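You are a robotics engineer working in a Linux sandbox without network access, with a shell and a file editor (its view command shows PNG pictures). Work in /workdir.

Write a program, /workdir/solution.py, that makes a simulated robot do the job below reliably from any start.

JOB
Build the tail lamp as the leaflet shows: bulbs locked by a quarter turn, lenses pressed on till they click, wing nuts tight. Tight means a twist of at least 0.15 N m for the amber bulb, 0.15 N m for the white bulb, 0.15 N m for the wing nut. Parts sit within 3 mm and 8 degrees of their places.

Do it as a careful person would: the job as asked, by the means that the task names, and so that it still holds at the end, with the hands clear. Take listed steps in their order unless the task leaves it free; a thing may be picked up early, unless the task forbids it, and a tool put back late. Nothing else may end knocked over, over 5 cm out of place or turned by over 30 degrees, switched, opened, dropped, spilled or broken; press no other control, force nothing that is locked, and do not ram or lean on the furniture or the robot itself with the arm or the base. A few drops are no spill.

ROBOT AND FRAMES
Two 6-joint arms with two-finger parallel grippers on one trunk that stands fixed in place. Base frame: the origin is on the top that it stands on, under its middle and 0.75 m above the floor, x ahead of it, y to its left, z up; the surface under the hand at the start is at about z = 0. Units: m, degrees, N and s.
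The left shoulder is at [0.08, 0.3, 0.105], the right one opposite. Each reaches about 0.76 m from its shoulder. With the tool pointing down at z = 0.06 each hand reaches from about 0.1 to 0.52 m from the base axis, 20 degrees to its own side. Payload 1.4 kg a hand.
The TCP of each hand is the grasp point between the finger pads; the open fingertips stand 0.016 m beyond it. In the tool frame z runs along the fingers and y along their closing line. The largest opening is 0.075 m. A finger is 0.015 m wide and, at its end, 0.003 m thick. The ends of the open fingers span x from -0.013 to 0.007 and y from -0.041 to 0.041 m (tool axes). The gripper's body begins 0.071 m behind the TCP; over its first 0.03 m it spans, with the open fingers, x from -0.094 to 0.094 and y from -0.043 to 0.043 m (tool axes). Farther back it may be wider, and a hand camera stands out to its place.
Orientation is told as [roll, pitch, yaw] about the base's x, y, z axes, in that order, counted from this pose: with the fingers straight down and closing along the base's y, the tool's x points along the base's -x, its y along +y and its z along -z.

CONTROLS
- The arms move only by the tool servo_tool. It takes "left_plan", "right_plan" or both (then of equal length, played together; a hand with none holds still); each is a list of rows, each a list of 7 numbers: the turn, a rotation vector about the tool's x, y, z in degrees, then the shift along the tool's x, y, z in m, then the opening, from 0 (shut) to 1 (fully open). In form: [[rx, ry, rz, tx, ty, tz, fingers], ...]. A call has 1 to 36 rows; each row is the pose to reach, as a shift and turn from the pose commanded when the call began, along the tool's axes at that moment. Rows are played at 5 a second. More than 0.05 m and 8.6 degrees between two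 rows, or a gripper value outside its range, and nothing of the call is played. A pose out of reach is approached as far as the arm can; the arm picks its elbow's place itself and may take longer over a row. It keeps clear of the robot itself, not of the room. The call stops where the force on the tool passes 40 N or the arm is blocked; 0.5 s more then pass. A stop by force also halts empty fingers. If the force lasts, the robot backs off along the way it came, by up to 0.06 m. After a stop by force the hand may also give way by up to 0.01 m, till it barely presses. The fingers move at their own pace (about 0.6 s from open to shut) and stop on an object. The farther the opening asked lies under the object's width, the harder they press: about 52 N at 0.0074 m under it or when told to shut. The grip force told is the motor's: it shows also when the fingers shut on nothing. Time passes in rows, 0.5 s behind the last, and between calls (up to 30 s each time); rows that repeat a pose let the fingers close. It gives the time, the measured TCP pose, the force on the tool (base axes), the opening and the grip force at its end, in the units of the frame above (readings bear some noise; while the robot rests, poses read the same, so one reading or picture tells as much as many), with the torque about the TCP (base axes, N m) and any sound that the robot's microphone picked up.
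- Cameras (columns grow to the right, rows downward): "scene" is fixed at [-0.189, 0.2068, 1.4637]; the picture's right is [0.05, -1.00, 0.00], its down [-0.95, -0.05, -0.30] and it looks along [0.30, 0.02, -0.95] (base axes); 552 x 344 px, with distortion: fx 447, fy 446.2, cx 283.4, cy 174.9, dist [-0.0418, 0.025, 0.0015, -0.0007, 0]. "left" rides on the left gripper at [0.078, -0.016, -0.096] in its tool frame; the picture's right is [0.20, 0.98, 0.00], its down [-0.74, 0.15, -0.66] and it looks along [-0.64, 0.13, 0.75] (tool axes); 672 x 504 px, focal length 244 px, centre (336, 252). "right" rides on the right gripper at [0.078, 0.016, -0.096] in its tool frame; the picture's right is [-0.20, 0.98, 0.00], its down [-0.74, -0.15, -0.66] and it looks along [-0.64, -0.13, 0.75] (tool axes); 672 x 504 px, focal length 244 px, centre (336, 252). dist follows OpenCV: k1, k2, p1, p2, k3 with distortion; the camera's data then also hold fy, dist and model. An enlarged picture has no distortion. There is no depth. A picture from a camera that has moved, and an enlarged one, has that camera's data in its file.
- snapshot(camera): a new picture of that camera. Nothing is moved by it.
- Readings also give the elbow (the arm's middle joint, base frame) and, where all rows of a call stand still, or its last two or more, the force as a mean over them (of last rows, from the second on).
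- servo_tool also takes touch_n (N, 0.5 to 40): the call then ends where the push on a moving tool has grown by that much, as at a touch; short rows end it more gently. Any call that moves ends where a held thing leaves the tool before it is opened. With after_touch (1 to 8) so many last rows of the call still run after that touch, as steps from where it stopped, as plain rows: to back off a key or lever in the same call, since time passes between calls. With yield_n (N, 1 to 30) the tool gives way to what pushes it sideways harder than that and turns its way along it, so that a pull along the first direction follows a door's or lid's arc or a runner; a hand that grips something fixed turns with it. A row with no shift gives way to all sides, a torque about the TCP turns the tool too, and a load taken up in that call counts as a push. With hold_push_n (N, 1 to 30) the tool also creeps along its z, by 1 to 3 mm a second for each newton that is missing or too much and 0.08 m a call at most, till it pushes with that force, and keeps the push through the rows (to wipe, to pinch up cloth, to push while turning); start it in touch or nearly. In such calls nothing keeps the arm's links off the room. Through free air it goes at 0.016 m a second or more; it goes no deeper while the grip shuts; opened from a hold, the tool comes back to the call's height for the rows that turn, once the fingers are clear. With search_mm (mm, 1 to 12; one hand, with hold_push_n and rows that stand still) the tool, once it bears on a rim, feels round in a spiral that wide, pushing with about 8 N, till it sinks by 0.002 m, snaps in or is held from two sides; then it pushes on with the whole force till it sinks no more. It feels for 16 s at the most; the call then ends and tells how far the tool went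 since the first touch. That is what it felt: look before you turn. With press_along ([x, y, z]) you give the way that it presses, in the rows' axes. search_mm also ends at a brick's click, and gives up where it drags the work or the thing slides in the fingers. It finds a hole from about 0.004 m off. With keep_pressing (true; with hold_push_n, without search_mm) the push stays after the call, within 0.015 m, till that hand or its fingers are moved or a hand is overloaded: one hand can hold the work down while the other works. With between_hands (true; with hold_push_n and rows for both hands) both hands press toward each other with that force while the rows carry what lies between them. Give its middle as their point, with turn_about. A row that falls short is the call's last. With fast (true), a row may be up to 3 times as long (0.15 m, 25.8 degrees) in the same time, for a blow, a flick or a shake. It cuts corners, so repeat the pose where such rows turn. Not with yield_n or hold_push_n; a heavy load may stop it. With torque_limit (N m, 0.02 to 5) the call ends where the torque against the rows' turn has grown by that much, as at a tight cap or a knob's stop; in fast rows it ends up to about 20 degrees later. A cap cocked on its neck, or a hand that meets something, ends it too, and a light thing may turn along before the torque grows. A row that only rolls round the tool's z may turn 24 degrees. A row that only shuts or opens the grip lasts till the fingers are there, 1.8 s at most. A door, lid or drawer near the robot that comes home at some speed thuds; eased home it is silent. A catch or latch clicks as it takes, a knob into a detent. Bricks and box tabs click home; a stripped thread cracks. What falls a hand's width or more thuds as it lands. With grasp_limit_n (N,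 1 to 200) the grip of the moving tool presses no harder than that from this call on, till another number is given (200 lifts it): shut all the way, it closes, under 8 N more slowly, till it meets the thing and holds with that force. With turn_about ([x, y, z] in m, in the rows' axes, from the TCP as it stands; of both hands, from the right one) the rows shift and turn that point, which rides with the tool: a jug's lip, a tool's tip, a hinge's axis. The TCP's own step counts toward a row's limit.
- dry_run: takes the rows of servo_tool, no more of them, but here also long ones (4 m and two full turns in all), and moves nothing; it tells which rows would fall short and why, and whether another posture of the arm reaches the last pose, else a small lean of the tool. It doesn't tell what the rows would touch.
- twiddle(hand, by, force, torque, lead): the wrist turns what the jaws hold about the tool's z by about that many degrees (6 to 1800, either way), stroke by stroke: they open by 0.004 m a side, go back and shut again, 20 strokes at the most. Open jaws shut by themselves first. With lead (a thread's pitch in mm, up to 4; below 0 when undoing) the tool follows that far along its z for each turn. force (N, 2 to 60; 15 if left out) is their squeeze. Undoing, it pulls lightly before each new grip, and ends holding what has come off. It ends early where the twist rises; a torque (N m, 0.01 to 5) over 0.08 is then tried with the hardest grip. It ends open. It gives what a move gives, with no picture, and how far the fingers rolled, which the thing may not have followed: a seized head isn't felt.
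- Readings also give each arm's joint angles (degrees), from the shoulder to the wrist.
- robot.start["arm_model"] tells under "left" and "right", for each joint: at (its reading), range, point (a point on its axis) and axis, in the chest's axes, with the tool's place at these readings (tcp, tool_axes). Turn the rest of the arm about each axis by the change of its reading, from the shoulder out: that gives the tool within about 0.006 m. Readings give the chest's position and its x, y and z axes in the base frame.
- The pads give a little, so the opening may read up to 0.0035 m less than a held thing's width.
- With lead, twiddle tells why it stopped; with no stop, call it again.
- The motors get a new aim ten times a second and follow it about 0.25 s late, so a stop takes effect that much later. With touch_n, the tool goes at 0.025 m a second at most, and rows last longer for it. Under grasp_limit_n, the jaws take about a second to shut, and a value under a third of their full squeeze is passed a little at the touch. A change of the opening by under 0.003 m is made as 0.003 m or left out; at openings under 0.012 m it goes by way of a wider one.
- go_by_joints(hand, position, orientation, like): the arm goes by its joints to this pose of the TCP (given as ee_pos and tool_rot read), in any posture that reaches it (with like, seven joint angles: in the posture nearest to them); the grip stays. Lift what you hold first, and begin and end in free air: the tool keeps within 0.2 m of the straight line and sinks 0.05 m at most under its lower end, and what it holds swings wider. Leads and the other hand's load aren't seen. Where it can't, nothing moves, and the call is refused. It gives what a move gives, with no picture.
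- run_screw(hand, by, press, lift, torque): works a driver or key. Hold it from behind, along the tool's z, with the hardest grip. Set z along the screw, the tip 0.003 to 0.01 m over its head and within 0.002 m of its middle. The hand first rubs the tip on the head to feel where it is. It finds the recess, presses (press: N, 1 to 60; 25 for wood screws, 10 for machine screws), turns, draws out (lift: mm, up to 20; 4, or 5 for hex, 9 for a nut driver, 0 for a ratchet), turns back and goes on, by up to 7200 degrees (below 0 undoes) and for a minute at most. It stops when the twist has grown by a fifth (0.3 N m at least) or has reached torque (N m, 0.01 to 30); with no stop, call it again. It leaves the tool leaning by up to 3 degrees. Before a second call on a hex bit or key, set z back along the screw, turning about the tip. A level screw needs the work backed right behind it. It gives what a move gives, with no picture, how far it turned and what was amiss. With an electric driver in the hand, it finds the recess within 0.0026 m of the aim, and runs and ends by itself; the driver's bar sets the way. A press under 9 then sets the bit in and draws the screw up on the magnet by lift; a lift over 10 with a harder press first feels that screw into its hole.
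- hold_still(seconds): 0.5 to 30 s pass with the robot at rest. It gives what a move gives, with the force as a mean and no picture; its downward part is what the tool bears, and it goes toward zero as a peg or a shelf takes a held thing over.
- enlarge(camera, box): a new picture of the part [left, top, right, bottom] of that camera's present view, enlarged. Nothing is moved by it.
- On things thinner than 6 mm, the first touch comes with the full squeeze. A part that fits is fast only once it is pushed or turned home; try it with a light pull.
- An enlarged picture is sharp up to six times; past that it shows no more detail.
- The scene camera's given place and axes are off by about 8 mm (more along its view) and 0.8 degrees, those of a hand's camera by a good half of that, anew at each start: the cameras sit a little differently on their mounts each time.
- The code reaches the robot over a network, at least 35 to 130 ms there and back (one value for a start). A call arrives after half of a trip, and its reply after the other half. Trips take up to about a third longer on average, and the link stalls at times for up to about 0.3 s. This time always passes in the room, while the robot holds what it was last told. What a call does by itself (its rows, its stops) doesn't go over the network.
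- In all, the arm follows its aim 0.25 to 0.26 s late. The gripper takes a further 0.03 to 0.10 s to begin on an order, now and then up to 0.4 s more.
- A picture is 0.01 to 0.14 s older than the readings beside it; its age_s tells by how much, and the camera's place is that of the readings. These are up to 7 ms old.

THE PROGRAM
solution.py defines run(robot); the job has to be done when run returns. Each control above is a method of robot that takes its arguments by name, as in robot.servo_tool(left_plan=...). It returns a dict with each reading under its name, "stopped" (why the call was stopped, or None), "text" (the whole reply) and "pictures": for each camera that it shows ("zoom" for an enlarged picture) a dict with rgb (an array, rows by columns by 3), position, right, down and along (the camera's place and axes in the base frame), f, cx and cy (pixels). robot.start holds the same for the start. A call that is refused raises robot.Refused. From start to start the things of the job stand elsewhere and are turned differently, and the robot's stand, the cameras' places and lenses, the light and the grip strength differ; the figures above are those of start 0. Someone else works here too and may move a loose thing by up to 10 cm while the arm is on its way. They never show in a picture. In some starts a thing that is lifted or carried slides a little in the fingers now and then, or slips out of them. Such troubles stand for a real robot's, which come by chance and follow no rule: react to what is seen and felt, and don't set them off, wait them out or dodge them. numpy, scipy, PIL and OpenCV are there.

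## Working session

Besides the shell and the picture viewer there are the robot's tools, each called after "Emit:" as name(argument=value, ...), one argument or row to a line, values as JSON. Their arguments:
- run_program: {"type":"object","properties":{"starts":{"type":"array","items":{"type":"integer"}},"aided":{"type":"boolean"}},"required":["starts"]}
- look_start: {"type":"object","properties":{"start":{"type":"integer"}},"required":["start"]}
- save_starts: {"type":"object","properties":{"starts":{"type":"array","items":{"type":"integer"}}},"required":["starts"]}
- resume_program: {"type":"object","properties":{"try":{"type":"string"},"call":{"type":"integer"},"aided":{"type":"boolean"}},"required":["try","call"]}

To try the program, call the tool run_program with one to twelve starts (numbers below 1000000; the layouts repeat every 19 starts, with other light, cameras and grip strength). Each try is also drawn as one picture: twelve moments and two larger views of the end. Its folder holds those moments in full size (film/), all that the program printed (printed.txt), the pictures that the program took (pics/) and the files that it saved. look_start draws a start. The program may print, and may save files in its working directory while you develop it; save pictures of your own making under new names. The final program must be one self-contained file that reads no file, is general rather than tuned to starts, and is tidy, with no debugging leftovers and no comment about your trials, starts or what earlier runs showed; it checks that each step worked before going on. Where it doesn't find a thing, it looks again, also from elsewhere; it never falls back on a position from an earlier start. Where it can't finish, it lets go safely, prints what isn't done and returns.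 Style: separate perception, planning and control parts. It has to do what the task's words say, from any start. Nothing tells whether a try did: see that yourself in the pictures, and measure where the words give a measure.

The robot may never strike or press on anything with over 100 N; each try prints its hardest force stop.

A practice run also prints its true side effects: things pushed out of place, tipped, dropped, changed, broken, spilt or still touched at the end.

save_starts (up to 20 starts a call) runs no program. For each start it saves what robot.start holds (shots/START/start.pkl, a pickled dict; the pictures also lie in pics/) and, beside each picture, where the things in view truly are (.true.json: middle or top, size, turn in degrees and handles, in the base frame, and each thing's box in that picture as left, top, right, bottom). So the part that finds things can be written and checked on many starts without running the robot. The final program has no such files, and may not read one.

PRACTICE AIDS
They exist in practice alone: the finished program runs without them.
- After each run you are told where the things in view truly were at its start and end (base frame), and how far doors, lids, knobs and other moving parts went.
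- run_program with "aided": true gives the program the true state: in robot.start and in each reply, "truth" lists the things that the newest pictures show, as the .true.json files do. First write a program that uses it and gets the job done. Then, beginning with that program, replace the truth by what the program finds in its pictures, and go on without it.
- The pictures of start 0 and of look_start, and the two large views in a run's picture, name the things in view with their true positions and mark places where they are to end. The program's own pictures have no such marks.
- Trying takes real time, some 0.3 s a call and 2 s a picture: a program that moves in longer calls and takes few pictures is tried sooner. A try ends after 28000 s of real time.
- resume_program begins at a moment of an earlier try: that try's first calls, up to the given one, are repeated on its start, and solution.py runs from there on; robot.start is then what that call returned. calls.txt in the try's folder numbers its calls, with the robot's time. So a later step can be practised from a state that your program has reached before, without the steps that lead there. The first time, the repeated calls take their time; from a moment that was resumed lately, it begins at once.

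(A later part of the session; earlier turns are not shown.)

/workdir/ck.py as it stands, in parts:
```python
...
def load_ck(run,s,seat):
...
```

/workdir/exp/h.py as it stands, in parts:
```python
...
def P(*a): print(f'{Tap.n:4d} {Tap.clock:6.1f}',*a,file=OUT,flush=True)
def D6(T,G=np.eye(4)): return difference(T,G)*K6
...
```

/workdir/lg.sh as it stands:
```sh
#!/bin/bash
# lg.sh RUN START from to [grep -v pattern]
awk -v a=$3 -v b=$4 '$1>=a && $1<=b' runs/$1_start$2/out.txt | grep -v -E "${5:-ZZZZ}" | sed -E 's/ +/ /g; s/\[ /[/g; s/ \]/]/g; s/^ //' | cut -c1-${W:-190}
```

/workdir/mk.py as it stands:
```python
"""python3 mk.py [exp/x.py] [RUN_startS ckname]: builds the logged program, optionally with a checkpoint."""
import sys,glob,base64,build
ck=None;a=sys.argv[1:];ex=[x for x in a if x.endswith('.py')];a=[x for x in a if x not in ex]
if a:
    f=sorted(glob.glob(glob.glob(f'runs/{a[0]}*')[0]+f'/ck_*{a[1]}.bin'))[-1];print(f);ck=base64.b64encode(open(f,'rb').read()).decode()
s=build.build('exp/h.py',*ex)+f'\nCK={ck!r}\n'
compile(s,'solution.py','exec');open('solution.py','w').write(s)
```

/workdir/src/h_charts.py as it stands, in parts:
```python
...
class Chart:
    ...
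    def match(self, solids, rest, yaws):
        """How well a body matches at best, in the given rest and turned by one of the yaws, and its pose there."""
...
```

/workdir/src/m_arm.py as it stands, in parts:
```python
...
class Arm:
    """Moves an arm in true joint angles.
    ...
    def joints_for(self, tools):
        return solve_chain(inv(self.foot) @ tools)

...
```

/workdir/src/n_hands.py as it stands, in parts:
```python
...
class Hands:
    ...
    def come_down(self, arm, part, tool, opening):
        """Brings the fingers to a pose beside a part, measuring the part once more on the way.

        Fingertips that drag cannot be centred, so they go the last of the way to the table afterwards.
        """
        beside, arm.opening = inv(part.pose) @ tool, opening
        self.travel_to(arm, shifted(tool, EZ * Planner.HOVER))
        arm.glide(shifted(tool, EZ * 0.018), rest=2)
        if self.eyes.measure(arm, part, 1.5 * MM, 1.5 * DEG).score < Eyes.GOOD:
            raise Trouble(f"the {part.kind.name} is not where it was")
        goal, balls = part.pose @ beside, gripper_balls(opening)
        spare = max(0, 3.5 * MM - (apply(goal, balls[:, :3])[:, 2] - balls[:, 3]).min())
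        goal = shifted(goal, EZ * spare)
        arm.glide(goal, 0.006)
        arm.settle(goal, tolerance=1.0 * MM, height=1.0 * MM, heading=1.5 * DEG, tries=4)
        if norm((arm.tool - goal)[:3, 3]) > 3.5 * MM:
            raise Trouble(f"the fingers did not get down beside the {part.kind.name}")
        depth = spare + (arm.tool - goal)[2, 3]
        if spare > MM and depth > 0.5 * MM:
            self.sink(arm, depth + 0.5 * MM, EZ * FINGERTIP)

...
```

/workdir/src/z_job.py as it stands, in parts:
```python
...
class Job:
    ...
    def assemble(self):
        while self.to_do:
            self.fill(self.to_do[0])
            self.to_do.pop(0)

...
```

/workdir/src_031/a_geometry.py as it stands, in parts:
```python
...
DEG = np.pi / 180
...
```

```bash
cd /workdir && cat > t53.py <<'EOF'
import glob,re,numpy as np
for f in sorted(glob.glob('runs/03[1456]_start*/out.txt')):
    L=[l.split(None,2) for l in open(f) if ' fit ' in l];prev=None
    for a,b in zip(L,L[1:]):
        if a[0]==b[0]:
            m=[re.match(r'fit (\S+) (\d+) (\S+) \[(.*)\]',x[2].strip()) for x in(a,b)]
            if m[0][1]!=m[1][1] or m[0][1]=='housing' or sum(x[0]==a[0] for x in L)!=2: continue
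            s=[float(x[3]) for x in m];v=np.array(m[1][4].split(),float)
            if v[0]==0 and v[1]==0: continue
            if s[1]>max(s[0]+.15,.45) or max(s)<.45: print(f[5:8],f[14:16],a[0],m[0][1],s,v)
EOF
python3 t53.py | cut -c1-110 | head -70
```

```text
031 38 396 amber_lens [0.39, 0.73] [-0.15 -1.44  0.4  -0.48 -0.37 -4.69]
031 39 304 white_bulb [0.66, 0.84] [ 2.87  3.63 -0.01  0.59 -0.49 -0.71]
031 41 322 white_bulb [0.68, 0.84] [ 3.12  3.06 -0.05  0.45 -0.14 -0.39]
031 41 486 red_lens [0.31, 0.71] [-3.63  0.24 -0.26 -0.11 -0.15 -6.67]
031 42 236 amber_bulb [0.67, 0.89] [ 2.09  3.43 -0.2   0.45  0.21 -0.01]
031 42 857 wing_nut [0.64, 0.8] [-2.44 -2.36 -0.22  0.79 -0.38 -1.21]
031 44 308 amber_bulb [0.53, 0.74] [ 0.04  5.   -0.17  0.46  0.02 -0.35]
031 44 529 white_bulb [0.39, 0.88] [ 7.59  3.79 -0.6   1.09  0.81 -1.52]
031 45 276 amber_bulb [0.65, 0.84] [ 6.63  0.18  0.01  0.04  1.42 -0.54]
031 46 95 seal [0.49, 0.85] [ 0.16 -1.42 -0.12  0.39 -0.61 -4.41]
031 47 95 seal [0.32, 0.58] [-1.57 -0.78  1.94 -1.29 -0.33 -2.67]
031 47 111 seal [0.7, 0.88] [-0.87  1.8  -1.25  1.46 -0.05 -2.06]
031 48 367 white_bulb [0.68, 0.87] [-1.17  4.68  0.05  0.75  0.4   0.36]
031 48 425 white_bulb [0.6, 0.89] [ 2.34  2.3  -5.8  -0.82  1.19  1.87]
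031 48 445 white_bulb [0.66, 0.82] [-2.16  3.96  0.02  0.8   0.41  0.05]
031 49 265 amber_bulb [0.67, 0.85] [ 0.88  4.11  0.25  0.98 -0.65 -0.42]
031 49 871 wing_nut [0.25, 0.42] [-2.15 -3.82 -0.02 -1.39  0.62 -6.03]
035 46 233 wing_nut [0.55, 0.76] [ 2.28 -0.08 -0.35  0.15  0.67  0.28]
035 46 505 wing_nut [0.36, 0.53] [-3.14 -0.24 -0.07 -0.23 -1.01 -0.1 ]
035 46 537 wing_nut [0.19, 0.33] [ 3.89  2.28  0.09  1.55 -2.04 -3.35]
035 46 541 wing_nut [0.18, 0.35] [ 0.89  0.64 -0.03  1.2  -1.51 -3.25]
035 46 551 wing_nut [0.24, 0.4] [-1.46 -0.78 -0.28  1.28 -1.53 -5.07]
035 46 555 wing_nut [0.26, 0.36] [-1.4  -0.76 -0.31  1.16 -1.43 -4.93]
036 50 696 white_lens [0.4, 0.78] [ 0.31  0.22 -0.76 -1.36 -0.3   0.62]
036 50 924 wing_nut [0.32, 0.32] [ 3.65 -6.08 -0.03 -0.11 -0.17  5.21]
036 50 947 wing_nut [0.32, 0.36] [ 5.37 -2.9   0.13 -0.8  -0.61  7.46]
036 50 951 wing_nut [0.39, 0.34] [ 5.89 -3.34  0.28 -1.06 -0.83  7.67]
036 50 963 wing_nut [0.35, 0.33] [ 4.22 -2.49  0.26 -0.99 -0.7   7.21]
036 50 975 wing_nut [0.38, 0.42] [ 7.28 -4.05  0.06  2.72  3.01 -2.02]
036 50 1252 wing_nut [0.59, 0.75] [-0.74 -0.25  0.2   1.56 -1.4  -1.95]
036 52 273 amber_bulb [0.59, 0.75] [-2.8   2.31  0.15  0.27 -0.31  0.12]
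036 52 829 wing_nut [0.35, 0.59] [-0.28  0.13 -0.18  0.56 -0.9  -1.47]
036 52 848 wing_nut [0.26, 0.48] [-0.46  0.1  -0.32  0.42 -1.56 -2.43]
036 52 906 wing_nut [0.37, 0.44] [-2.86 -1.78  0.13  0.91 -1.22  3.15]
036 52 925 wing_nut [0.44, 0.41] [-1.87  3.23  0.05  0.79  0.46 -0.63]
036 52 1326 wing_nut [0.36, 0.34] [ 3.37  2.01 -0.07 -0.45  0.62  0.56]
036 52 1330 wing_nut [0.31, 0.39] [ 3.04  1.84  0.02 -0.53  0.43  0.53]
036 52 1342 wing_nut [0.24, 0.37] [ 3.    1.84  0.12 -0.57  0.47  0.63]
036 52 1354 wing_nut [0.33, 0.33] [ 3.09  1.88  0.14 -0.72  0.68  0.91]
036 53 379 white_bulb [0.57, 0.79] [-2.23  4.33 -0.19  0.3   1.03  0.29]
036 53 478 white_bulb [0.59, 0.78] [ 3.6   3.22 -0.08  0.76 -0.53 -0.85]
036 59 428 white_bulb [0.65, 0.82] [ 4.19  1.69 -0.2   0.28 -0.09 -0.43]
036 59 693 wing_nut [0.38, 0.44] [ 2.02 -1.3   0.04  0.54  1.68 -1.29]
036 63 269 amber_bulb [0.6, 0.78] [-0.58  4.13 -0.02  0.41 -0.1  -1.18]
036 63 400 white_bulb [0.34, 0.52] [ 5.09 -0.09 -2.12 -0.16 -2.45  0.17]
036 66 358 white_bulb [0.56, 0.73] [-4.97  2.38 -0.13  0.51 -0.3  -0.23]
```

```bash
cd /workdir && python3 show.py 036 50 4 0.55 924 947 975 52:829 52:848 52:906 52:925 52:1326 52:1354 59:693 63:400 66:358
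```

```text
12
```

View /workdir/tmp/a.png

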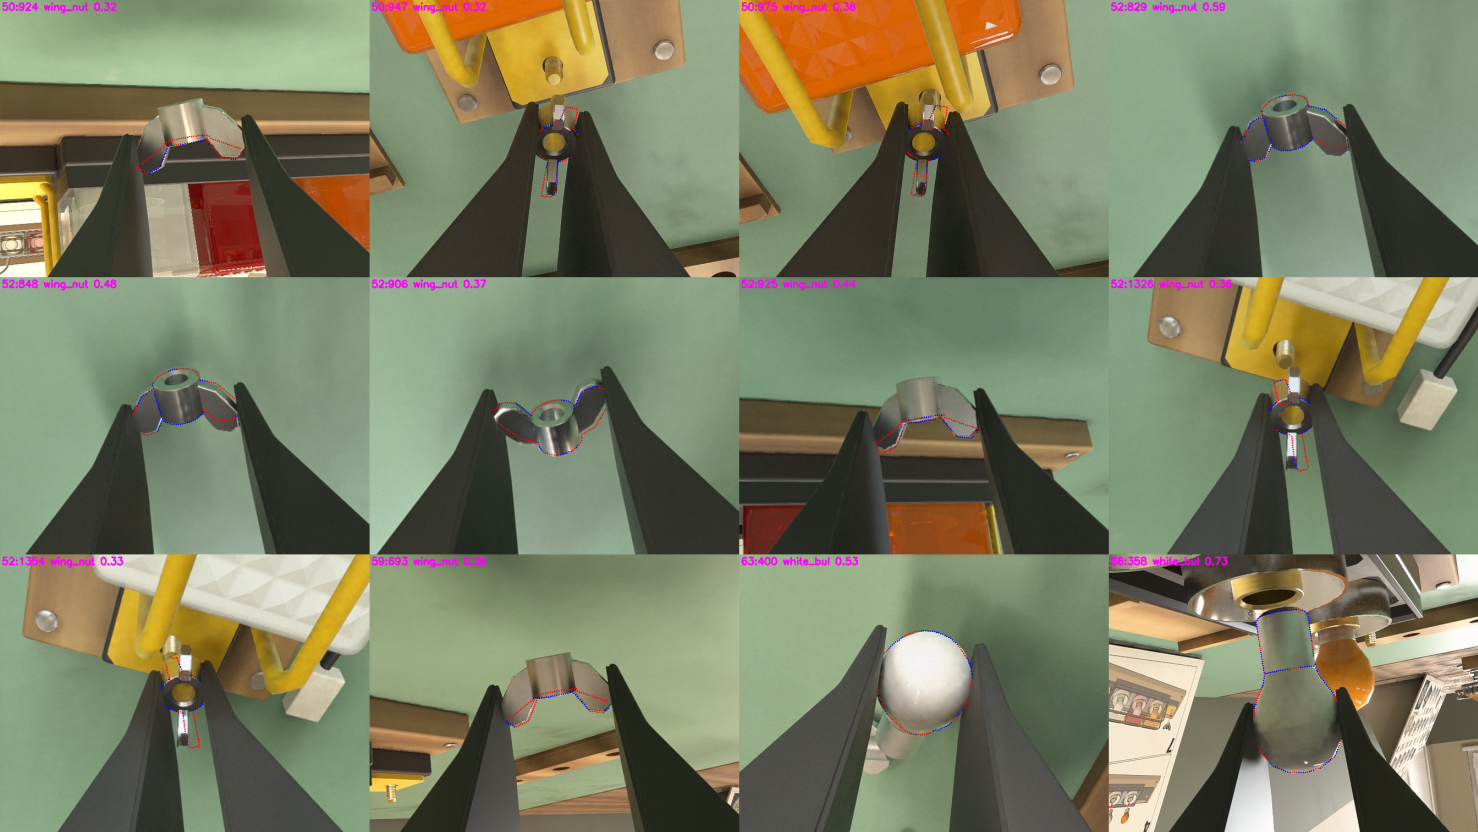

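```bash
cd /workdir && python3 sm.py 036 52 53 59 63 | sed -E 's/the fingers did not get down beside the/NOTDOWN/g; s/the wing nut/nut/g' | cut -c1-1300;  W=200 ./lg.sh 036 52 780 925 'fit housing|review|next_move|settle|examine|back_off|recover|!! perform|come_down [lr][ie]|close_on [lr][ie]|put_down [lr][ie]' | sed -E 's/slack \[[^]]*\] //' | cut -c1-175 | head -70
```

```text
52(L14) [5@331] 398<<servo_tool stopped in row 14 (right hand): the held thing left the tool; the commanded pose is now the meas [7@507] 512search white lens . 543:come_down:NOTDOWN amber lens [11@708] 740:come_down:NOTDOWN wing nut 757:come_down:NOTDOWN wing nut 774:come_down:NOTDOWN wing nut 791:come_down:NOTDOWN wing nut 808:come_down:NOTDOWN wing nut 882<<servo_tool stopped in row 7 (right hand): the held thing left the tool; the commanded pose is now the measu 882:perform:stopped in row 7 (right hand): the held thing left the tool; 888search wing nut . 975peck 1006:close_on:the fingers closed to 2 mm on nut 1036:close_on:the fingers closed to 0 mm on nut [12@1202] 1235<<servo_tool stopped in row 2 (left hand): the held thing left the tool; the commanded pose is now the measur 1235:close_on:stopped in row 2 (left hand): the held thing left the tool;  1241search wing nut . 1278<<servo_tool stopped in row 3 (left hand): the held thing left the tool; the commanded pose is now the measur 1278:close_on:stopped in row 3 (left hand): the held thing left the tool;  1284search wing nut . END 1549 2620.3s rss351 real2215
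53(L15) [6@431] 435shove [7@534] 539shove 551shove [12@1024] 1058<<servo_tool stopped in row 3 (right hand): the held thing left the tool; the commanded pose is now the measu 1058:close_on:stopped in row 3 (right hand): the held thing left the tool; 1066search wing nut . 1072:examine:nut was not seen clearly 1108:come_down:NOTDOWN wing nut END 1318 2110.5s rss361 real1878
59(L2) [7@478] 483search amber lens . 505shove 506<<servo_tool right hand out of reach, approached as far as the arm can: row 9 (row 9: the arm would meet the  506:come_down:the arm could not follow 512shove [12@889] 895search wing nut . 900:examine:nut was not seen clearly 1131:fasten:nut does not sit home in its place END 1159 1866.2s rss353 real1675
63(L6) [8@498] 533:come_down:NOTDOWN red lens [12@870] 902<<servo_tool stopped in row 4 (right hand): the held thing left the tool; the commanded pose is now the measu 902:perform:stopped in row 4 (right hand): the held thing left the tool; 908search wing nut . END 1145 1978.2s rss359 real1784
782 1240.8 fit wing_nut 32 0.81 [0. 0. 4.98 -0.22 -2.69 0.]
782 1240.8 fit wing_nut 27 0.78 [0. 0. 0.52 0.08 0.07 0.]
783 1240.8 fit wing_nut 157 0.62 [-0.69 10.4 -4.87 2.01 0.48 1.71]
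783 1240.8 >> perform HOP wing nut[-181 -23 7] left g11 final=False cost 13.7 to [8. 29. 148. -124. 101. 2.] q [-73. 5. 127. 19. -10. 15.] wing nut y0.126
786 1248.3 fit wing_nut 137 0.5 [0.15 10.68 0.43 -0.65 0.87 1.81]
791 1257.8 !! come_down the fingers did not get down beside the wing nut
799 1272.7 fit wing_nut 33 0.88 [0. 0. 4.31 -1.25 -1.11 0.]
800 1272.7 fit wing_nut 155 0.6 [-0.81 11.75 -4.67 2.1 0.46 0.59]
800 1272.7 >> perform HOP wing nut[-181 -22 7] left g9 final=False cost 15.3 to [13. 23. 118. -124. 101. 2.] q [-72. 2. 134. 10. -12. 15.] wing nut y0.126
803 1280.3 fit wing_nut 137 0.55 [0.14 10.54 0.12 -1.09 0.75 1.38]
808 1290.1 !! come_down the fingers did not get down beside the wing nut
818 1312.7 fit wing_nut 30 0.77 [0. 0. -4.85 -1.72 0.79 0.]
818 1312.7 fit wing_nut 36 0.81 [0. 0. 1.07 -0.11 -0.25 0.]
819 1312.7 fit wing_nut 157 0.61 [0.67 6.95 1.98 0.62 1.66 -0.21]
819 1312.7 >> perform HOP wing nut[-183 -19 7] right g14 final=False cost 15.4 to [-90. -0. -0. -184. -28. 6.] q [74. 16. 113. 52. 1. -12.] wing nut y0.126
822 1318.4 fit wing_nut 152 0.51 [0.44 7.37 0.35 0.55 0.16 -0.45]
825 1323.6 sink right 0.002839 . -> 0.00222
825 1323.6 ST sink r tcp [-182.5 -17.1 17.1] w 46.0 F [-2.9 -3. 2.8] T [0.08 -0.06 -0.01]
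825 1323.6 ST come_down r tcp [-182.5 -17.1 17.1] w 46.0 F [-2.9 -3. 2.8] T [0.08 -0.06 -0.01]
826 1325.7 ST close_on r tcp [-181.3 -17.4 17.] w 30.8 F [-2. -0.5 2.6] T [0. -0.04 -0.04]
829 1329.0 fit wing_nut 135 0.35 [0.11 0.05 -0.25 0.28 0.76 0.37]
829 1329.0 fit wing_nut 135 0.59 [-0.28 0.13 -0.18 0.56 -0.9 -1.47]
831 1333.7 sink right 0.005 . -> 0.005275
831 1333.7 ST sink r tcp [-186.5 -17.6 16.7] w 30.8 F [-0.4 -2.1 4.2] T [0.08 -0.03 -0.06] load [-90.9 -0.3 0.5 -185.8 -29.1 4.9]
834 1338.1 ST put_down r tcp [-189.6 -17.3 52.] w 45.8 F [0.6 0.7 -2.8] T [0.1 0.03 0.01]
836 1341.7 fit wing_nut 32 0.84 [0. 0. -4.29 -0.31 -1.67 0.]
836 1341.7 fit wing_nut 36 0.81 [0. 0. -0.04 0.05 -0.06 0.]
837 1341.7 fit wing_nut 157 0.59 [0.51 6.91 2.34 1.35 1.01 -0.62]
837 1341.7 >> perform HOP wing nut[-185 -21 7] right g14 final=False cost 15.4 to [-90. -0. -0. -184. -28. 6.] q [75. 15. 114. 52. 1. -14.] wing nut y0.126
840 1347.3 fit wing_nut 150 0.53 [0.25 10.16 2.23 0.22 1.64 0.63]
844 1354.3 sink right 0.003347 . -> 0.002482
844 1354.3 ST sink r tcp [-184.6 -17.2 17.4] w 45.8 F [0.5 -2.6 1.] T [0.02 0. 0.02]
844 1354.3 ST come_down r tcp [-184.6 -17.2 17.4] w 45.8 F [0.5 -2.6 1.] T [0.02 0. 0.02]
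845 1356.4 ST close_on r tcp [-184.7 -17.7 16.6] w 30.6 F [0.1 -1.3 1.4] T [0.08 0.01 -0.03]
848 1359.8 fit wing_nut 133 0.26 [0.07 -0.02 -0.09 0.42 0.14 0.18]
848 1359.8 fit wing_nut 134 0.48 [-0.46 0.1 -0.32 0.42 -1.56 -2.43]
850 1364.2 sink right 0.005 . -> 0.004386
850 1364.2 ST sink r tcp [-184.7 -17.5 17.5] w 30.6 F [1.4 -0.2 2.1] T [-0.03 0.11 0.05] load [-90.6 0.5 -0.4 -184.4 -29.9 5.1]
853 1368.4 ST put_down r tcp [-184.4 -18. 52.9] w 45.8 F [0.1 -0.1 -3.9] T [0.07 -0.01 0.]
855 1372.0 fit wing_nut 30 0.7 [0. 0. -10.4 0.13 -1.16 0.]
855 1372.0 fit wing_nut 36 0.89 [0. 0. -0.11 -0.08 -0.03 0.]
856 1372.0 fit wing_nut 154 0.6 [3.36 18.31 5.83 1.1 0.5 -1.39]
856 1372.0 >> perform HOP wing nut[-183 -22 7] right g14 final=False cost 15.4 to [-90. -0. -0. -184. -28. 6.] q [74. 15. 114. 52. 1. -12.] wing nut y0.126
859 1378.0 fit wing_nut 144 0.58 [1.76 21.25 -0.96 -0.19 1. -1.75]
862 1383.2 sink right 0.002472 . -> 0.0006954
862 1383.2 ST sink r tcp [-182.3 -17.7 18.3] w 45.8 F [-1.5 -0.9 2.8] T [-0.03 -0.15 0.]
862 1383.2 ST come_down r tcp [-182.3 -17.7 18.3] w 45.8 F [-1.5 -0.9 2.8] T [-0.03 -0.15 0.]
863 1385.2 ST close_on r tcp [-181.3 -17.8 18.] w 30.6 F [-2.2 -2.3 2.4] T [0.05 -0.09 0.05]
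866 1388.7 fit wing_nut 134 0.48 [0.01 0.03 -0.07 0.6 -0.96 -0.2]
866 1388.7 fit wing_nut 135 0.51 [-3.78 0.03 -0.08 0.36 -2.08 1.02]
868 1393.2 sink right 0.005 . -> 0.004799
868 1393.2 ST sink r tcp [-185.1 -16.7 16.5] w 30.4 F [0.5 -1.2 4.7] T [0.05 -0.04 -0.07] load [-90.8 -0. 0.5 -184.5 -30.1 4.9]
871 1397.5 ST put_down r tcp [-188.7 -18.5 51.] w 46.2 F [-0.5 0.5 -3.2] T [0.1 0.06 -0.03]
873 1401.1 fit wing_nut 33 0.79 [0. 0. 7. -4.38 -2.16 0.]
873 1401.1 fit wing_nut 36 0.86 [0. 0. -0.29 -0.05 0.03 0.]
874 1401.1 fit wing_nut 157 0.64 [2.51 -20.46 -3.57 0.1 0.94 -1.02]
874 1401.1 >> perform HOP wing nut[-189 -23 7] right g14 final=False cost 15.4 to [-90. -0. -0. -184. -28. 6.] q [76. 14. 115. 52. 1. -18.] wing nut y0.126
877 1407.3 fit wing_nut 150 0.53 [1.52 -24.3 -0.53 0.01 0.6 -0.65]
880 1412.4 sink right 0.00257 . -> 0.002019
880 1412.4 ST sink r tcp [-188.7 -20.1 17.] w 46.2 F [-2. -4.9 1.1] T [0.07 -0.04 0.05]
880 1412.4 ST come_down r tcp [-188.7 -20.1 17.] w 46.2 F [-2. -4.9 1.1] T [0.07 -0.04 0.05]
881 1414.8 ST close_on r tcp [-188.4 -20.2 17.1] w 30.1 F [-1.9 -2.5 1.7] T [0.09 -0.06 0.03]
882 1417.6 << servo_tool stopped in row 7 (right hand): the held thing left the tool; the commanded pose is now the measured one
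888 1424.8 >> search wing nut .
892 1430.5 fit wing_nut 28 0.64 [0. 0. -6.81 1.29 -0.19 0.]
892 1430.5 fit wing_nut 22 0.82 [0. 0. 7.01 -1.11 -1.31 0.]
892 1430.5 fit wing_nut 35 0.2 [0. 0. -22.59 4.2 -1.42 0.]
892 1430.5 fit wing_nut 36 0.17 [0. 0. -23.51 4.54 -2.63 0.]
892 1430.5 look_for wing nut (. .) . -> wing nut[-166 -56 7]
892 1430.5 search -> True
```

```bash
cd /workdir && for a in "52 730 745" "52 535 546" "53 1100 1112" "63 526 536" "50 535 546"; do set -- $a; W=230 ./lg.sh 036 $1 $2 $3 'fit housing|review|next_move|examine|recover|!! perform| back_off [lr][ie]|look_for' | cut -c1-200 | tail -6; echo; done; grep -A3 -E "^ *(736|737|738|739|740)[ :.]" runs/036_start52/calls.txt | cut -c1-200 | head -8
```

```text
731 1136.6 fit wing_nut 34 0.71 [0. 0. 3.04 2.06 -1.77 0.]
732 1136.6 fit wing_nut 152 0.61 [-0.88 17.03 -2.47 2.58 -2.17 1.32]
732 1136.6 >> perform HOP wing nut[-180 -24 7] left g9 final=False cost 8.3 to [13. 23. 118. -124. 101. 2.] q [-72. 2. 134. 10. -11. 13.] wing nut y0.126
735 1144.4 fit wing_nut 137 0.69 [-0.12 18.01 -0.63 -1.26 3.35 -0.73]
740 1155.4 settle [106.7 106.6 -34.7 -181.7 -8.8 19.2] -> False
740 1155.4 !! come_down the fingers did not get down beside the wing nut

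535 847.9 fit amber_lens 307 1.0 [-0.04 -0.16 -0.11 0.87 -1.62 0.68]
535 847.9 >> perform HOP amber lens[-182 -21 25] left g1 final=True cost 0.4 to [0. 0. 0. 0. 62. 40.] q [-76. 16. 106. 44. -5. 13.] amber lens y0.062
538 853.2 fit amber_lens 312 0.95 [-0.17 -0.13 0.27 0.26 2.55 0.47]
543 865.9 settle [118.7 119.8 -15.6 -182.1 -15.4 41.3] -> False
543 865.9 !! come_down the fingers did not get down beside the amber lens

1100 1718.8 fit wing_nut 122 0.75 [-0.09 -0.02 -0.23 0.14 -0.1 0.68]
1100 1718.8 >> perform HOP wing nut[-134 -147 9] left g1 final=True cost 0.9 to [-0. -0. -90. 0. -126. 43.] q [-69. 28. 93. 50. -13. 51.] wing nut y-0.126
1103 1723.1 fit wing_nut 109 0.81 [-0.19 0.04 0.2 -0.28 0.06 0.27]
1108 1730.3 settle [146.8 88.2 -19.3 -132.1 -143.7 20.] -> False
1108 1730.3 !! come_down the fingers did not get down beside the wing nut
1112 1735.2 ST back_off l tcp [-116.3 -147.1 56.5] w 26.2 slack [-0.8 -1.8 -0.4 1.2 0. 0.1] F [-0.8 -1.3 -2.8] T [-0.08 0. 0.02]

528 870.3 fit red_lens 304 0.68 [0.02 0.06 0.89 3.75 -1.35 0.27]
533 884.3 settle [147.1 87.6 -19.4 -134.4 73.4 41.3] -> False
533 884.3 !! come_down the fingers did not get down beside the red lens

538 783.2 fit amber_lens 359 0.89 [0.07 0.13 -0.08 0.26 0.25 -0.3]
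543 791.1 settle [123. 131.4 0. -187.1 -179.1 42.] -> False
543 791.1 !! come_down the fingers did not get down beside the amber lens
546 795.3 ST back_off l tcp [-175.9 -193.5 86.4] w 75.1 slack [-1.1 0.9 0.5 0.5 -0.1 -0.] F [-1.7 10.6 -3.7] T [-0.08 0.01 0.01]

736 1147.3 s servo_tool
737 1149.3 s servo_tool
738 1151.5 s servo_tool
739 1153.6 s servo_tool
740 1155.4 s servo_tool
741 1157.0 s servo_tool
742 1158.6 s servo_tool
743 1160.5 s servo_tool
```

```bash
cd /workdir && python3 show.py 036 52 3 0.66 735 769 803 536-538 63:528-531 53:1103-1104 50:536-540
```

```text
7
```

View /workdir/tmp/a.png

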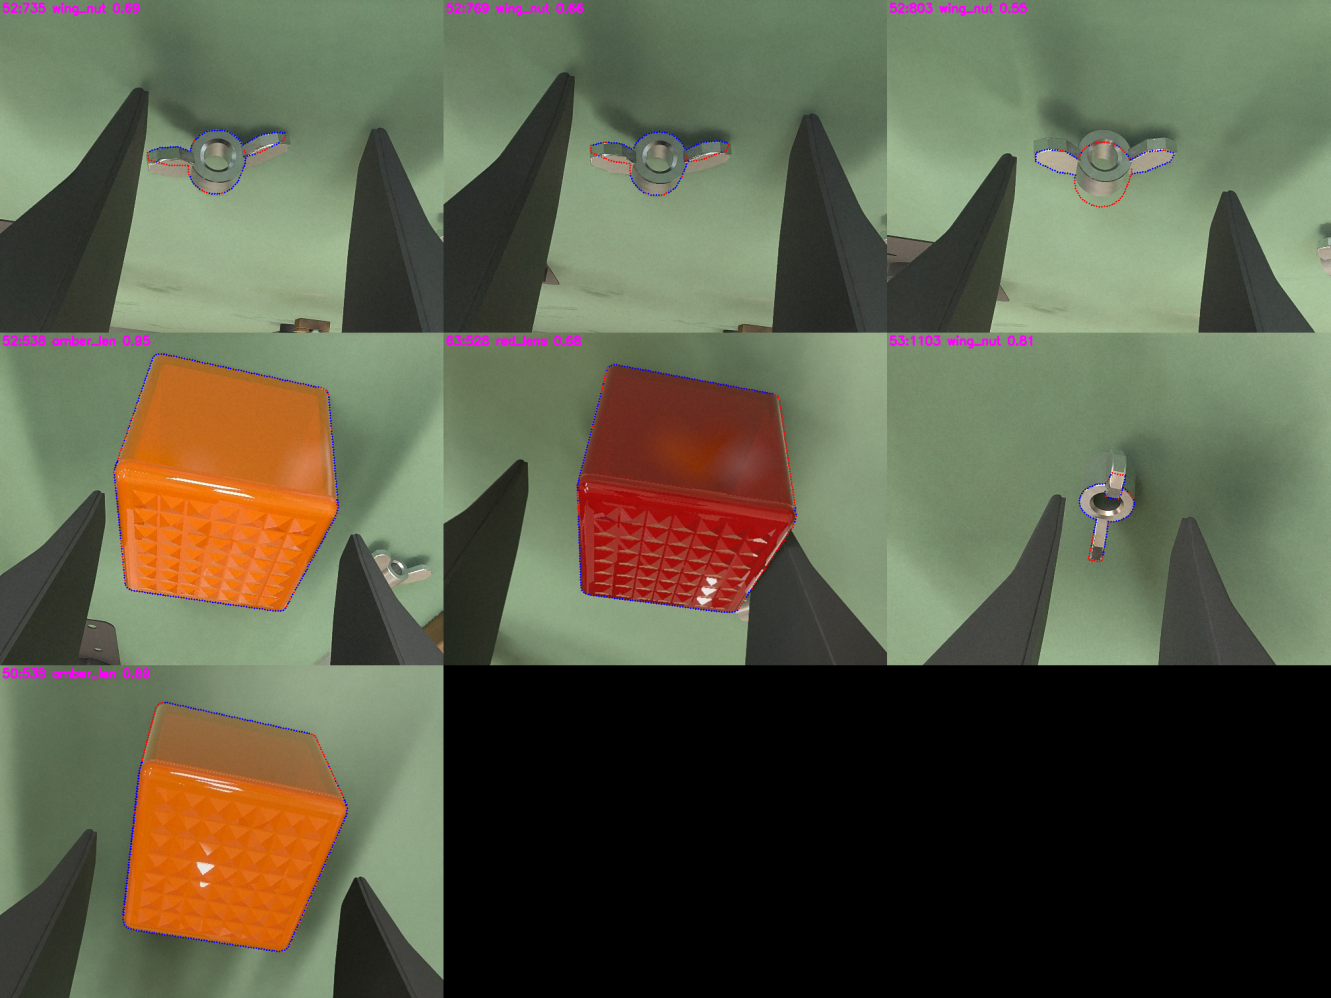

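```bash
cd /workdir && cat > exp/v1.py <<'EOF'
_play=Arm.play
def play(s,rows,**k):
    b=s.joints;_play(s,rows,**k)
    if VERB[0]: P('      play',len(rows),'moved',np.round((s.joints-b)/DEG,1),'slack',np.round(s.slack/DEG,1),'fr+',np.round(s.friction[1]/DEG,1),'fr-',np.round(s.friction[-1]/DEG,1),'F',s.force,*(['err',np.round((s.joints_for(GOAL[0])-s.joints)/DEG,1),np.round(D6(s.tool,GOAL[0]),1)] if GOAL[0] is not None else []))
Arm.play=play;VERB=[True];GOAL=[None]
_settle=Arm.settle
def settle(s,goal,*a,**k):
    GOAL[0]=goal;P('   start err',np.round((s.joints_for(goal)-s.joints)/DEG,1),np.round(D6(s.tool,goal),1))
    try: return _settle(s,goal,*a,**k)
    finally: GOAL[0]=None
Arm.settle=settle
def experiment(job):
    job.withdraw=lambda:None
    def stop(*a): raise KeyError
    job.fitter.set_in=stop;job.recover=stop
    job.assemble()
EOF
python3 mk.py exp/v1.py 036_start52 seat7
```

```text
runs/036_start52/ck_0507_seat7.bin
```

Emit:
resume_program(
  try="036_start52",
  call=507,
)

```text
start 52: the program ran to its end; ended at 867 s after 37 calls; force stops 0; side effects: none; picture: runs/038_start52/film.png
truly, at the start (base frame, m): lens seal middle [0.455, 0.095, 0.014], turned -90.0 degrees; reflector middle [0.194, 0.026, 0.007], turned -50.0 degrees; reflector middle [0.289, 0.192, 0.007], turned 96.0 degrees; reflector middle [0.46, 0.285, 0.007], turned -150.0 degrees; wire guard middle [0.436, -0.162, 0.032], turned -81.0 degrees; amber bulb middle [0.122, 0.036, 0.011], turned -65.0 degrees; white bulb middle [0.225, 0.117, 0.011], turned -138.0 degrees; white bulb middle [0.386, 0.275, 0.027], turned -90.0 degrees; amber lens middle [0.186, -0.291, 0.026], turned -136.0 degrees; red lens middle [0.35, -0.409, 0.026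], turned -77.0 degrees; white lens middle [0.342, -0.247, 0.026], turned 85.0 degrees; wing nut middle [0.177, -0.109, 0.007], turned -136.0 degrees; wing nut middle [0.233, -0.088, 0.007], turned 167.0 degrees; slider block middle [0.42, -0.545, 0.009], turned -90.0 degrees; slider block middle [0.36, -0.545, 0.009], turned -90.0 degrees; tail lamp leaflet middle [0.605, -0.072, 0.133], turned -92.0 degrees
truly, at the end (base frame, m): lens seal middle [0.329, -0.019, 0.034], turned -90.0 degrees; reflector middle [0.33, -0.02, 0.039], turned -95.0 degrees; reflector middle [0.33, 0.042, 0.039], turned 81.0 degrees; reflector middle [0.33, -0.082, 0.039], turned 166.0 degrees; wire guard middle [0.436, -0.162, 0.032], turned -81.0 degrees; white bulb middle [0.33, -0.082, 0.057], turned 86.0 degrees; white bulb middle [0.33, -0.02, 0.057], turned 135.0 degrees; amber lens middle [0.148, -0.041, 0.026], turned -90.0 degrees; red lens middle [0.35, -0.409, 0.026], turned -77.0 degrees; white lens middle [0.268, -0.227, 0.026], turned 85.0 degrees; wing nut middle [0.177, -0.109, 0.007], turned -136.0 degrees; wing nut middle [0.233, -0.088, 0.007], turned 167.0 degrees; cross pin middle [0.281, -0.545, 0.015], turned -90.0 degrees; slider block middle [0.36, -0.545, 0.009], turned -90.0 degrees; slider block middle [0.42, -0.545, 0.009], turned -90.0 degrees; rubber boot middle [0.28, -0.65, 0.025], turned -90.0 degrees
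^^^
  File "solution.py", line 2744, in stop
    def stop(*a): raise KeyError
                  ^^^^^^^^^^^^^^
KeyError
```

```bash
cd /workdir && W=250 ./lg.sh 038 52 535 545 'fit housing|review|next_move|examine|recover|!! perform' | cut -c1-250
```

```text
535 849.3 fit amber_lens 113 1.0 [0. 0. -0.05 3.61 -2.69 0.]
535 849.3 fit wing_nut 26 0.81 [0. 0. -0.68 2.94 -2.46 0.]
536 849.3 fit amber_lens 307 0.99 [0.01 -0.17 0.09 -0.09 0.43 0.79]
536 849.3 >> perform HOP amber lens[-179 -22 25] left g1 final=True cost 0.4 to [0. 0. 0. 0. 62. 40.] q [-75. 16. 105. 45. -5. 14.] amber lens y0.062
537 852.4 play 8 moved [3.8 -12.9 23.9 -24.3 -3.4 2.2] slack [-0.5 -1.6 -2.9 0.8 -1.7 -1.] fr+ [0.5 1.4 0.8 1.9 1.2 0.4] fr- [1.3 1.4 2.2 0.5 1.7 0.7] F [1.7 -6.1 1.5]
538 854.5 play 7 moved [-0.8 1.2 0.7 -3.7 -0.1 0.] slack [-1.6 0.8 -3.5 0.7 -1.6 -2.2] fr+ [0.5 1.4 0.8 1.9 1.2 0.4] fr- [1.3 1.5 2.2 0.5 1.7 0.7] F [-0.3 2.9 0.5]
539 854.5 fit amber_lens 312 0.92 [-0.11 -0.12 0.25 -0.28 2.25 0.65]
540 857.5 play 11 moved [-0.1 0. 5.8 -4.5 1.2 0.1] slack [-1.7 -1.9 -2.8 1. 0.2 -2.5] fr+ [0.5 1. 0.8 1.9 1.2 0.4] fr- [1.4 1.5 2.2 0.5 1.7 0.7] F [2.8 -6.3 1.]
540 857.5 start err [-0.2 -0.3 -3.5 1.6 -1. -1.8] [2.5 -0.8 -1.3 2.2 14.6 -16.9]
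541 860.1 play 9 moved [-0.1 -0.2 -0.6 0.8 -1.5 0.1] slack [-1.5 -1.7 -5. 2.7 -1.6 -2.5] fr+ [0.5 1. 0.8 1.9 0.6 0.4] fr- [1.6 1.5 2.2 0.5 1.7 0.7] F [1. 0.6 -3.4] err [-0.1 -0.1 -2.9 0.7 0.5 -1.9] [2. 0.6 -1.8 -2.6 13. -13.1]
542 862.7 play 10 moved [-0.1 0. -0.7 0.2 0.7 -0.2] slack [-1.5 -1.8 -4.3 2.4 0.2 -2.3] fr+ [0.5 1. 0.8 1.9 0.6 0.4] fr- [1.6 1.7 2.2 0.5 1.7 0.7] F [0.2 -0.8 -3.] err [-0. -0.1 -2.2 0.5 -0.2 -1.7] [1.8 -0.1 -1.5 -0.5 10.4 -10.2]
543 865.0 play 8 moved [-0. -0.2 0.2 0.3 -0.4 -0.9] slack [-1.5 -1.8 -4.6 2.4 -1.6 -2.4] fr+ [0.5 1. 0.8 2.2 0.6 0.4] fr- [1.6 1.7 2.2 0.5 1.7 1.7] F [0.7 1.2 -4.] err [-0. 0.1 -2.4 0.2 0.2 -0.8] [2.1 0.5 -0.7 -2.8 12.5 -10.3]
544 867.4 play 9 moved [-0.1 -0.1 -0.2 0.1 0. 0.] slack [-1.4 -1.7 -4.4 2.4 -1.5 -2.5] fr+ [0.5 1. 0.8 2.3 0.6 0.4] fr- [1.6 1.7 2.2 0.5 1.6 1.7] F [0.3 -0.3 -3.6] err [0.1 0.2 -2.3 0.1 0.1 -0.8] [1.9 0.5 -0.8 -3.1 11.8 -9.2]
544 867.4 settle [119.6 119. -15.7 -179.6 -17. 41.3] -> False
544 867.4 !! come_down the fingers did not get down beside the amber lens
544 867.4 Traceback (most recent call last):
544 867.4 END rss 144 real 54 cpu 3 {'go_by_joints': [1.0, 1.0, 30.0], 'servo_tool': [27.0, 44.0, 68.0], 'snapshot': [4.0, 2.0, 0.0], 'enlarge': [5.0, 3.0, 0.0]}
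```

```bash
cd /workdir && cat > t54.py <<'EOF'
from ck import *
for s,sides in((52,['left']),(50,['left']),(63,['left','right']),(53,['left'])):
  for side in sides:
    print(s,side)
    for seat in range(0,13,2 if s!=52 else 1):
        try: cal,bench,arms,pl=load_ck('036',s,seat)
        except IndexError: break
        a=arms[side];print('  ',seat,'mean',np.round((a.friction[1]+a.friction[-1])/2/DEG,1),'bias',np.round((a.friction[1]-a.friction[-1])/2/DEG,1),a.aim_known)
EOF
python3 t54.py; sed -n 1,54p src/f_calibration.py;  sed -n 66,120p src/f_calibration.py
```

```text
52 left
   0 mean [0.4 1.  1.1 0.8 1.2 0.8] bias [-0.   0.  -0.2 -0.1 -0.1  0.1] True
   1 mean [0.5 1.  0.7 1.1 1.  0.7] bias [ 0.   0.1 -0.2 -0.1 -0.1  0.1] True
   2 mean [0.5 1.  1.  0.8 0.7 0.7] bias [ 0.  -0.3 -0.  -0.1  0.1  0.1] True
   3 mean [0.5 0.8 0.9 0.8 0.7 0.7] bias [ 0.  -0.1 -0.1 -0.1  0.1  0.1] True
   4 mean [0.5 1.5 1.4 1.3 0.7 0.7] bias [-0.  -0.3 -0.5  0.1  0.1  0.1] True
   5 mean [0.4 1.  1.1 0.8 0.8 0.8] bias [ 0.1 -0.1 -0.2 -0.1  0.   0. ] False
   6 mean [0.4 1.1 0.9 1.2 0.8 0.6] bias [-0.   0.1 -0.1 -0.3  0.2  0. ] True
   7 mean [1.1 1.3 1.5 1.2 1.6 0.6] bias [-0.6 -0.1 -0.7  0.7 -0.4 -0.2] True
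   8 mean [1.3 1.2 1.  1.4 1.5 0.7] bias [-0.1 -0.4 -0.3  0.9 -0.3 -0.3] True
   9 mean [1.3 1.2 1.  1.4 1.5 0.7] bias [-0.1 -0.4 -0.3  0.9 -0.3 -0.3] True
   10 mean [1.3 1.2 1.  1.4 1.5 0.7] bias [-0.1 -0.4 -0.3  0.9 -0.3 -0.3] True
   11 mean [1.3 1.2 1.  1.4 1.5 0.7] bias [-0.1 -0.4 -0.3  0.9 -0.3 -0.3] True
   12 mean [0.5 1.3 1.  0.8 0.9 0.8] bias [-0.1 -0.3  0.  -0.3  0.1 -0.1] False
50 left
   0 mean [0.8 0.6 0.9 0.6 1.  1. ] bias [ 0.   0.  -0.1  0.  -0.   0.1] True
   2 mean [0.6 1.3 0.9 0.7 0.7 0.7] bias [-0.1 -0.4  0.2 -0.1 -0.   0. ] True
   4 mean [0.6 1.1 1.2 1.  0.6 1. ] bias [-0.   0.1 -0.2 -0.1  0.1  0. ] True
   6 mean [0.5 1.  1.3 1.  1.  0.9] bias [-0.   0.  -0.4  0.1  0.2 -0. ] False
   8 mean [1.9 1.5 1.4 0.8 1.  0.9] bias [ 0.1 -0.8  0.7  0.1  0.3 -0.2] True
   10 mean [1.7 1.3 1.2 0.9 0.9 1.3] bias [-0.1 -0.6  0.5  0.2  0.4  0.2] True
   12 mean [0.7 0.9 1.  0.7 0.7 0.9] bias [-0.2 -0.2 -0.  -0.2  0.2 -0.1] False
63 left
   0 mean [0.7 0.7 1.  0.6 1.1 0.8] bias [-0.1  0.  -0.2 -0.1  0.  -0. ] True
   2 mean [0.7 1.1 0.9 0.7 0.7 0.7] bias [ 0.1 -0.2 -0.1 -0.  -0.1  0. ] True
   4 mean [0.7 1.1 1.1 1.  0.8 0.8] bias [ 0.   0.2  0.2 -0.2 -0.1 -0. ] True
   6 mean [0.7 1.  0.9 0.9 1.  0.7] bias [ 0.2 -0.3 -0.1 -0.1  0.2  0.1] True
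   8 mean [1.2 1.2 1.5 1.5 1.4 1.1] bias [ 0.6 -0.1 -0.4  0.1 -0.4 -0.7] True
   10 mean [1.1 1.4 1.5 1.6 1.3 1. ] bias [ 0.5 -0.7 -0.5  0.2 -0.3 -0.5] True
   12 mean [1.1 1.4 1.5 1.6 1.3 1. ] bias [ 0.5 -0.7 -0.5  0.2 -0.3 -0.5] True
63 right
   0 mean [0.7 0.7 0.9 0.9 0.9 1. ] bias [ 0.   0.1 -0.  -0.1 -0.   0. ] True
   2 mean [0.6 1.2 1.1 0.8 0.7 0.8] bias [-0.  -0.4 -0.1  0.1  0.1 -0.1] True
   4 mean [0.7 1.2 1.2 1.1 0.6 0.9] bias [-0.1  0.2 -0.3 -0.  -0.1 -0. ] True
   6 mean [0.7 0.5 1.2 0.9 0.6 0.8] bias [ 0.1 -0.2 -0.3 -0.1  0.1  0.1] False
   8 mean [0.6 1.4 1.1 1.  0.7 1. ] bias [-0.  -0.2 -0.2 -0.  -0.   0.1] True
   10 mean [0.5 1.3 1.  0.9 0.7 1.1] bias [ 0.1 -0.3 -0.1  0.1 -0.2  0. ] True
   12 mean [0.6 1.2 1.2 1.  0.8 0.9] bias [-0.  -0.3 -0.3  0.1 -0.1 -0.1] False
53 left
   0 mean [0.6 0.9 1.1 0.9 1.3 1.1] bias [-0.1  0.1 -0.2  0.1 -0.1  0. ] True
   2 mean [0.6 1.  1.  0.9 1.  0.8] bias [-0.  -0.5  0.1 -0.  -0.1  0. ] True
   4 mean [0.7 1.5 1.1 1.  1.  0.9] bias [-0.  -0.3  0.  -0.1 -0.1  0.1] True
   6 mean [0.7 0.9 0.8 0.9 0.9 0.9] bias [ 0.1 -0.3  0.1 -0.1  0.   0.1] False
   8 mean [1.1 1.1 1.  0.9 0.8 0.8] bias [-0.5 -0.3 -0.1  0.5 -0.2 -0.2] True
   10 mean [1.1 1.1 0.8 0.9 0.8 1. ] bias [-0.5 -0.4 -0.3  0.6 -0.2 -0. ] True
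   12 mean [0.7 1.1 0.9 0.9 1.  1. ] bias [-0.1 -0.4  0.  -0.2  0.  -0.2] False


# ======================================================================================
# Perception: where the arms, their cameras and the housing truly are
# ======================================================================================

def weight_torques(q):
    """Rough torques of the arm's own weight on its joints."""
    T, points, axes = chain(q)
    masses = [(points[1:3].mean(0), 1.3, 2), (points[2:4].mean(0), 0.9, 3), (points[4], 0.85, 4),
              (apply(T, (-0.04, 0, -0.09)), 0.7, 6)]
    return sum((np.cross(at - points, -9.81 * mass * EZ) * axes).sum(1) * (np.arange(6) < carried_by)
               for at, mass, carried_by in masses)


class Calibration:
    """Estimates the errors of both arms and the robot's place in the housing's frame.

    An arm has 20 unknowns: joint offsets, sag per N m, the tilt of its foot and a step of its camera mount.
    The last three unknowns are the x, y and yaw of the robot's base.
    """

    OFFSET, SAG, TILT, CAMERA = slice(0, 6), slice(6, 12), slice(12, 14), slice(14, 20)
    USUAL = np.r_[np.zeros(6), np.array([0, 0.03, 0.01, 0.42, 0.4, 0]) * DEG, 0, -0.9 * DEG, np.zeros(6)]
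    SPREAD = np.r_[np.array([1.5, 1.2, 1.2, 1.8, 2.2, 3.0]) * DEG, np.array([0.01, 0.04, 0.05, 0.15, 0.2, 0.01]) * DEG,
                   0.3 * DEG, 0.6 * DEG, [0.4 * DEG] * 3, [4.5 * MM] * 3]
    PLAY = np.array([0.35, 0.05, 0.03, 0.05, 0.12, 0.11])
    SCATTER = np.r_[[0.15 * DEG] * 3, [0.7 * MM] * 3]

    def __init__(self, feet):
        self.feet = feet
        self.prior = np.r_[self.USUAL, self.USUAL, np.zeros(3)]
        self.spread = np.r_[self.SPREAD, self.SPREAD, 0.015, 0.015, 3 * DEG]
        self.x = self.prior.copy()
        self.covariance = np.diag(self.spread ** 2)
        self.sightings, self.fingertips = [], {}

    @staticmethod
    def span(side):
        return slice(20 * SIDES.index(side), 20 * SIDES.index(side) + 20)

    def of(self, side, part):
        return self.x[self.span(side)][part]

    @property
    def base(self):
        return flat(*self.x[40:])

    def start_from(self, base):
        self.sightings = []
        self.prior[40:] = *base[:2, 3], yaw_of(base)
        self.x = self.prior.copy()
        self.solve()

    def joint_error(self, side, q):
        return self.of(side, self.OFFSET) + self.of(side, self.SAG) * weight_torques(q)

    def true_joints(self, side, reading, aim):
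        return reading + self.joint_error(side, reading) - self.PLAY * np.clip(aim - reading, -1.2 * DEG, 1.2 * DEG)

    def camera(self, side, reading, aim):
        """The camera's pose and its steps per unknown."""
        q, foot, mount = self.true_joints(side, reading, aim), self.foot(side), self.mount(side)
        tool = foot @ chain(q)[0]
        camera = tool @ mount
        joints = np.kron(np.eye(2), foot[:3, :3]) @ jacobian(q, mount[:3, 3])
        level = self.base[:3, :2].T
        tilts = np.c_[level, np.cross(level, camera[:3, 3] - foot[:3, 3])].T
        J = np.zeros((6, len(self.x)))
        J[:, self.span(side)] = np.c_[joints, joints * weight_torques(reading), tilts, np.kron(np.eye(2), tool[:3, :3])]
        J[3, 40] = J[4, 41] = 1
        J[:, 42] = np.r_[EZ, np.cross(EZ, camera[:3, 3] - self.base[:3, 3])]
        return camera, J

    def doubt(self, side, reading, aim):
        """The steps by which the camera may be off."""
        J = self.camera(side, reading, aim)[1]
        return np.linalg.cholesky(J @ self.covariance @ J.T + np.diag(2 * self.SCATTER) ** 2)

    def add_sighting(self, side, reading, aim, camera, information):
        """Takes in a camera pose that was measured against the housing."""
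        covariance = np.linalg.inv(information + np.eye(6)) + np.diag(self.SCATTER ** 2)
        self.sightings.append((side, reading, aim, camera, np.linalg.inv(covariance)))
        self.solve()

    def add_fingertips(self, side, mount, information):
        """Takes in a camera mount that was measured against the fingers."""
        floor = np.diag(np.r_[[0.3 * DEG] * 3, [0.3 * MM] * 3] ** 2)
        self.fingertips[side] = mount, np.linalg.inv(np.linalg.inv(information + np.eye(6)) + floor)
        self.solve()

    def residuals(self):
        for side, reading, aim, seen, weight in self.sightings:
            camera, J = self.camera(side, reading, aim)
            yield difference(seen, camera), J, weight
        for side, (mount, weight) in self.fingertips.items():
            J = np.zeros((6, len(self.x)))
            J[:, self.span(side)][:, self.CAMERA] = np.eye(6)
            yield difference(mount, self.mount(side)), J, weight

    def solve(self):
        for robust in (False, True, True) if len(self.sightings) < 20 else (True,):
            A, b = np.diag(self.spread ** -2.0), (self.prior - self.x) / self.spread ** 2
            for error, J, weight in self.residuals():
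                weight = weight / (1 + robust * error @ weight @ error / 25)
                A += J.T @ weight @ J
                b += J.T @ weight @ error
            self.covariance = np.linalg.inv(A)
            self.x += self.covariance @ b
```

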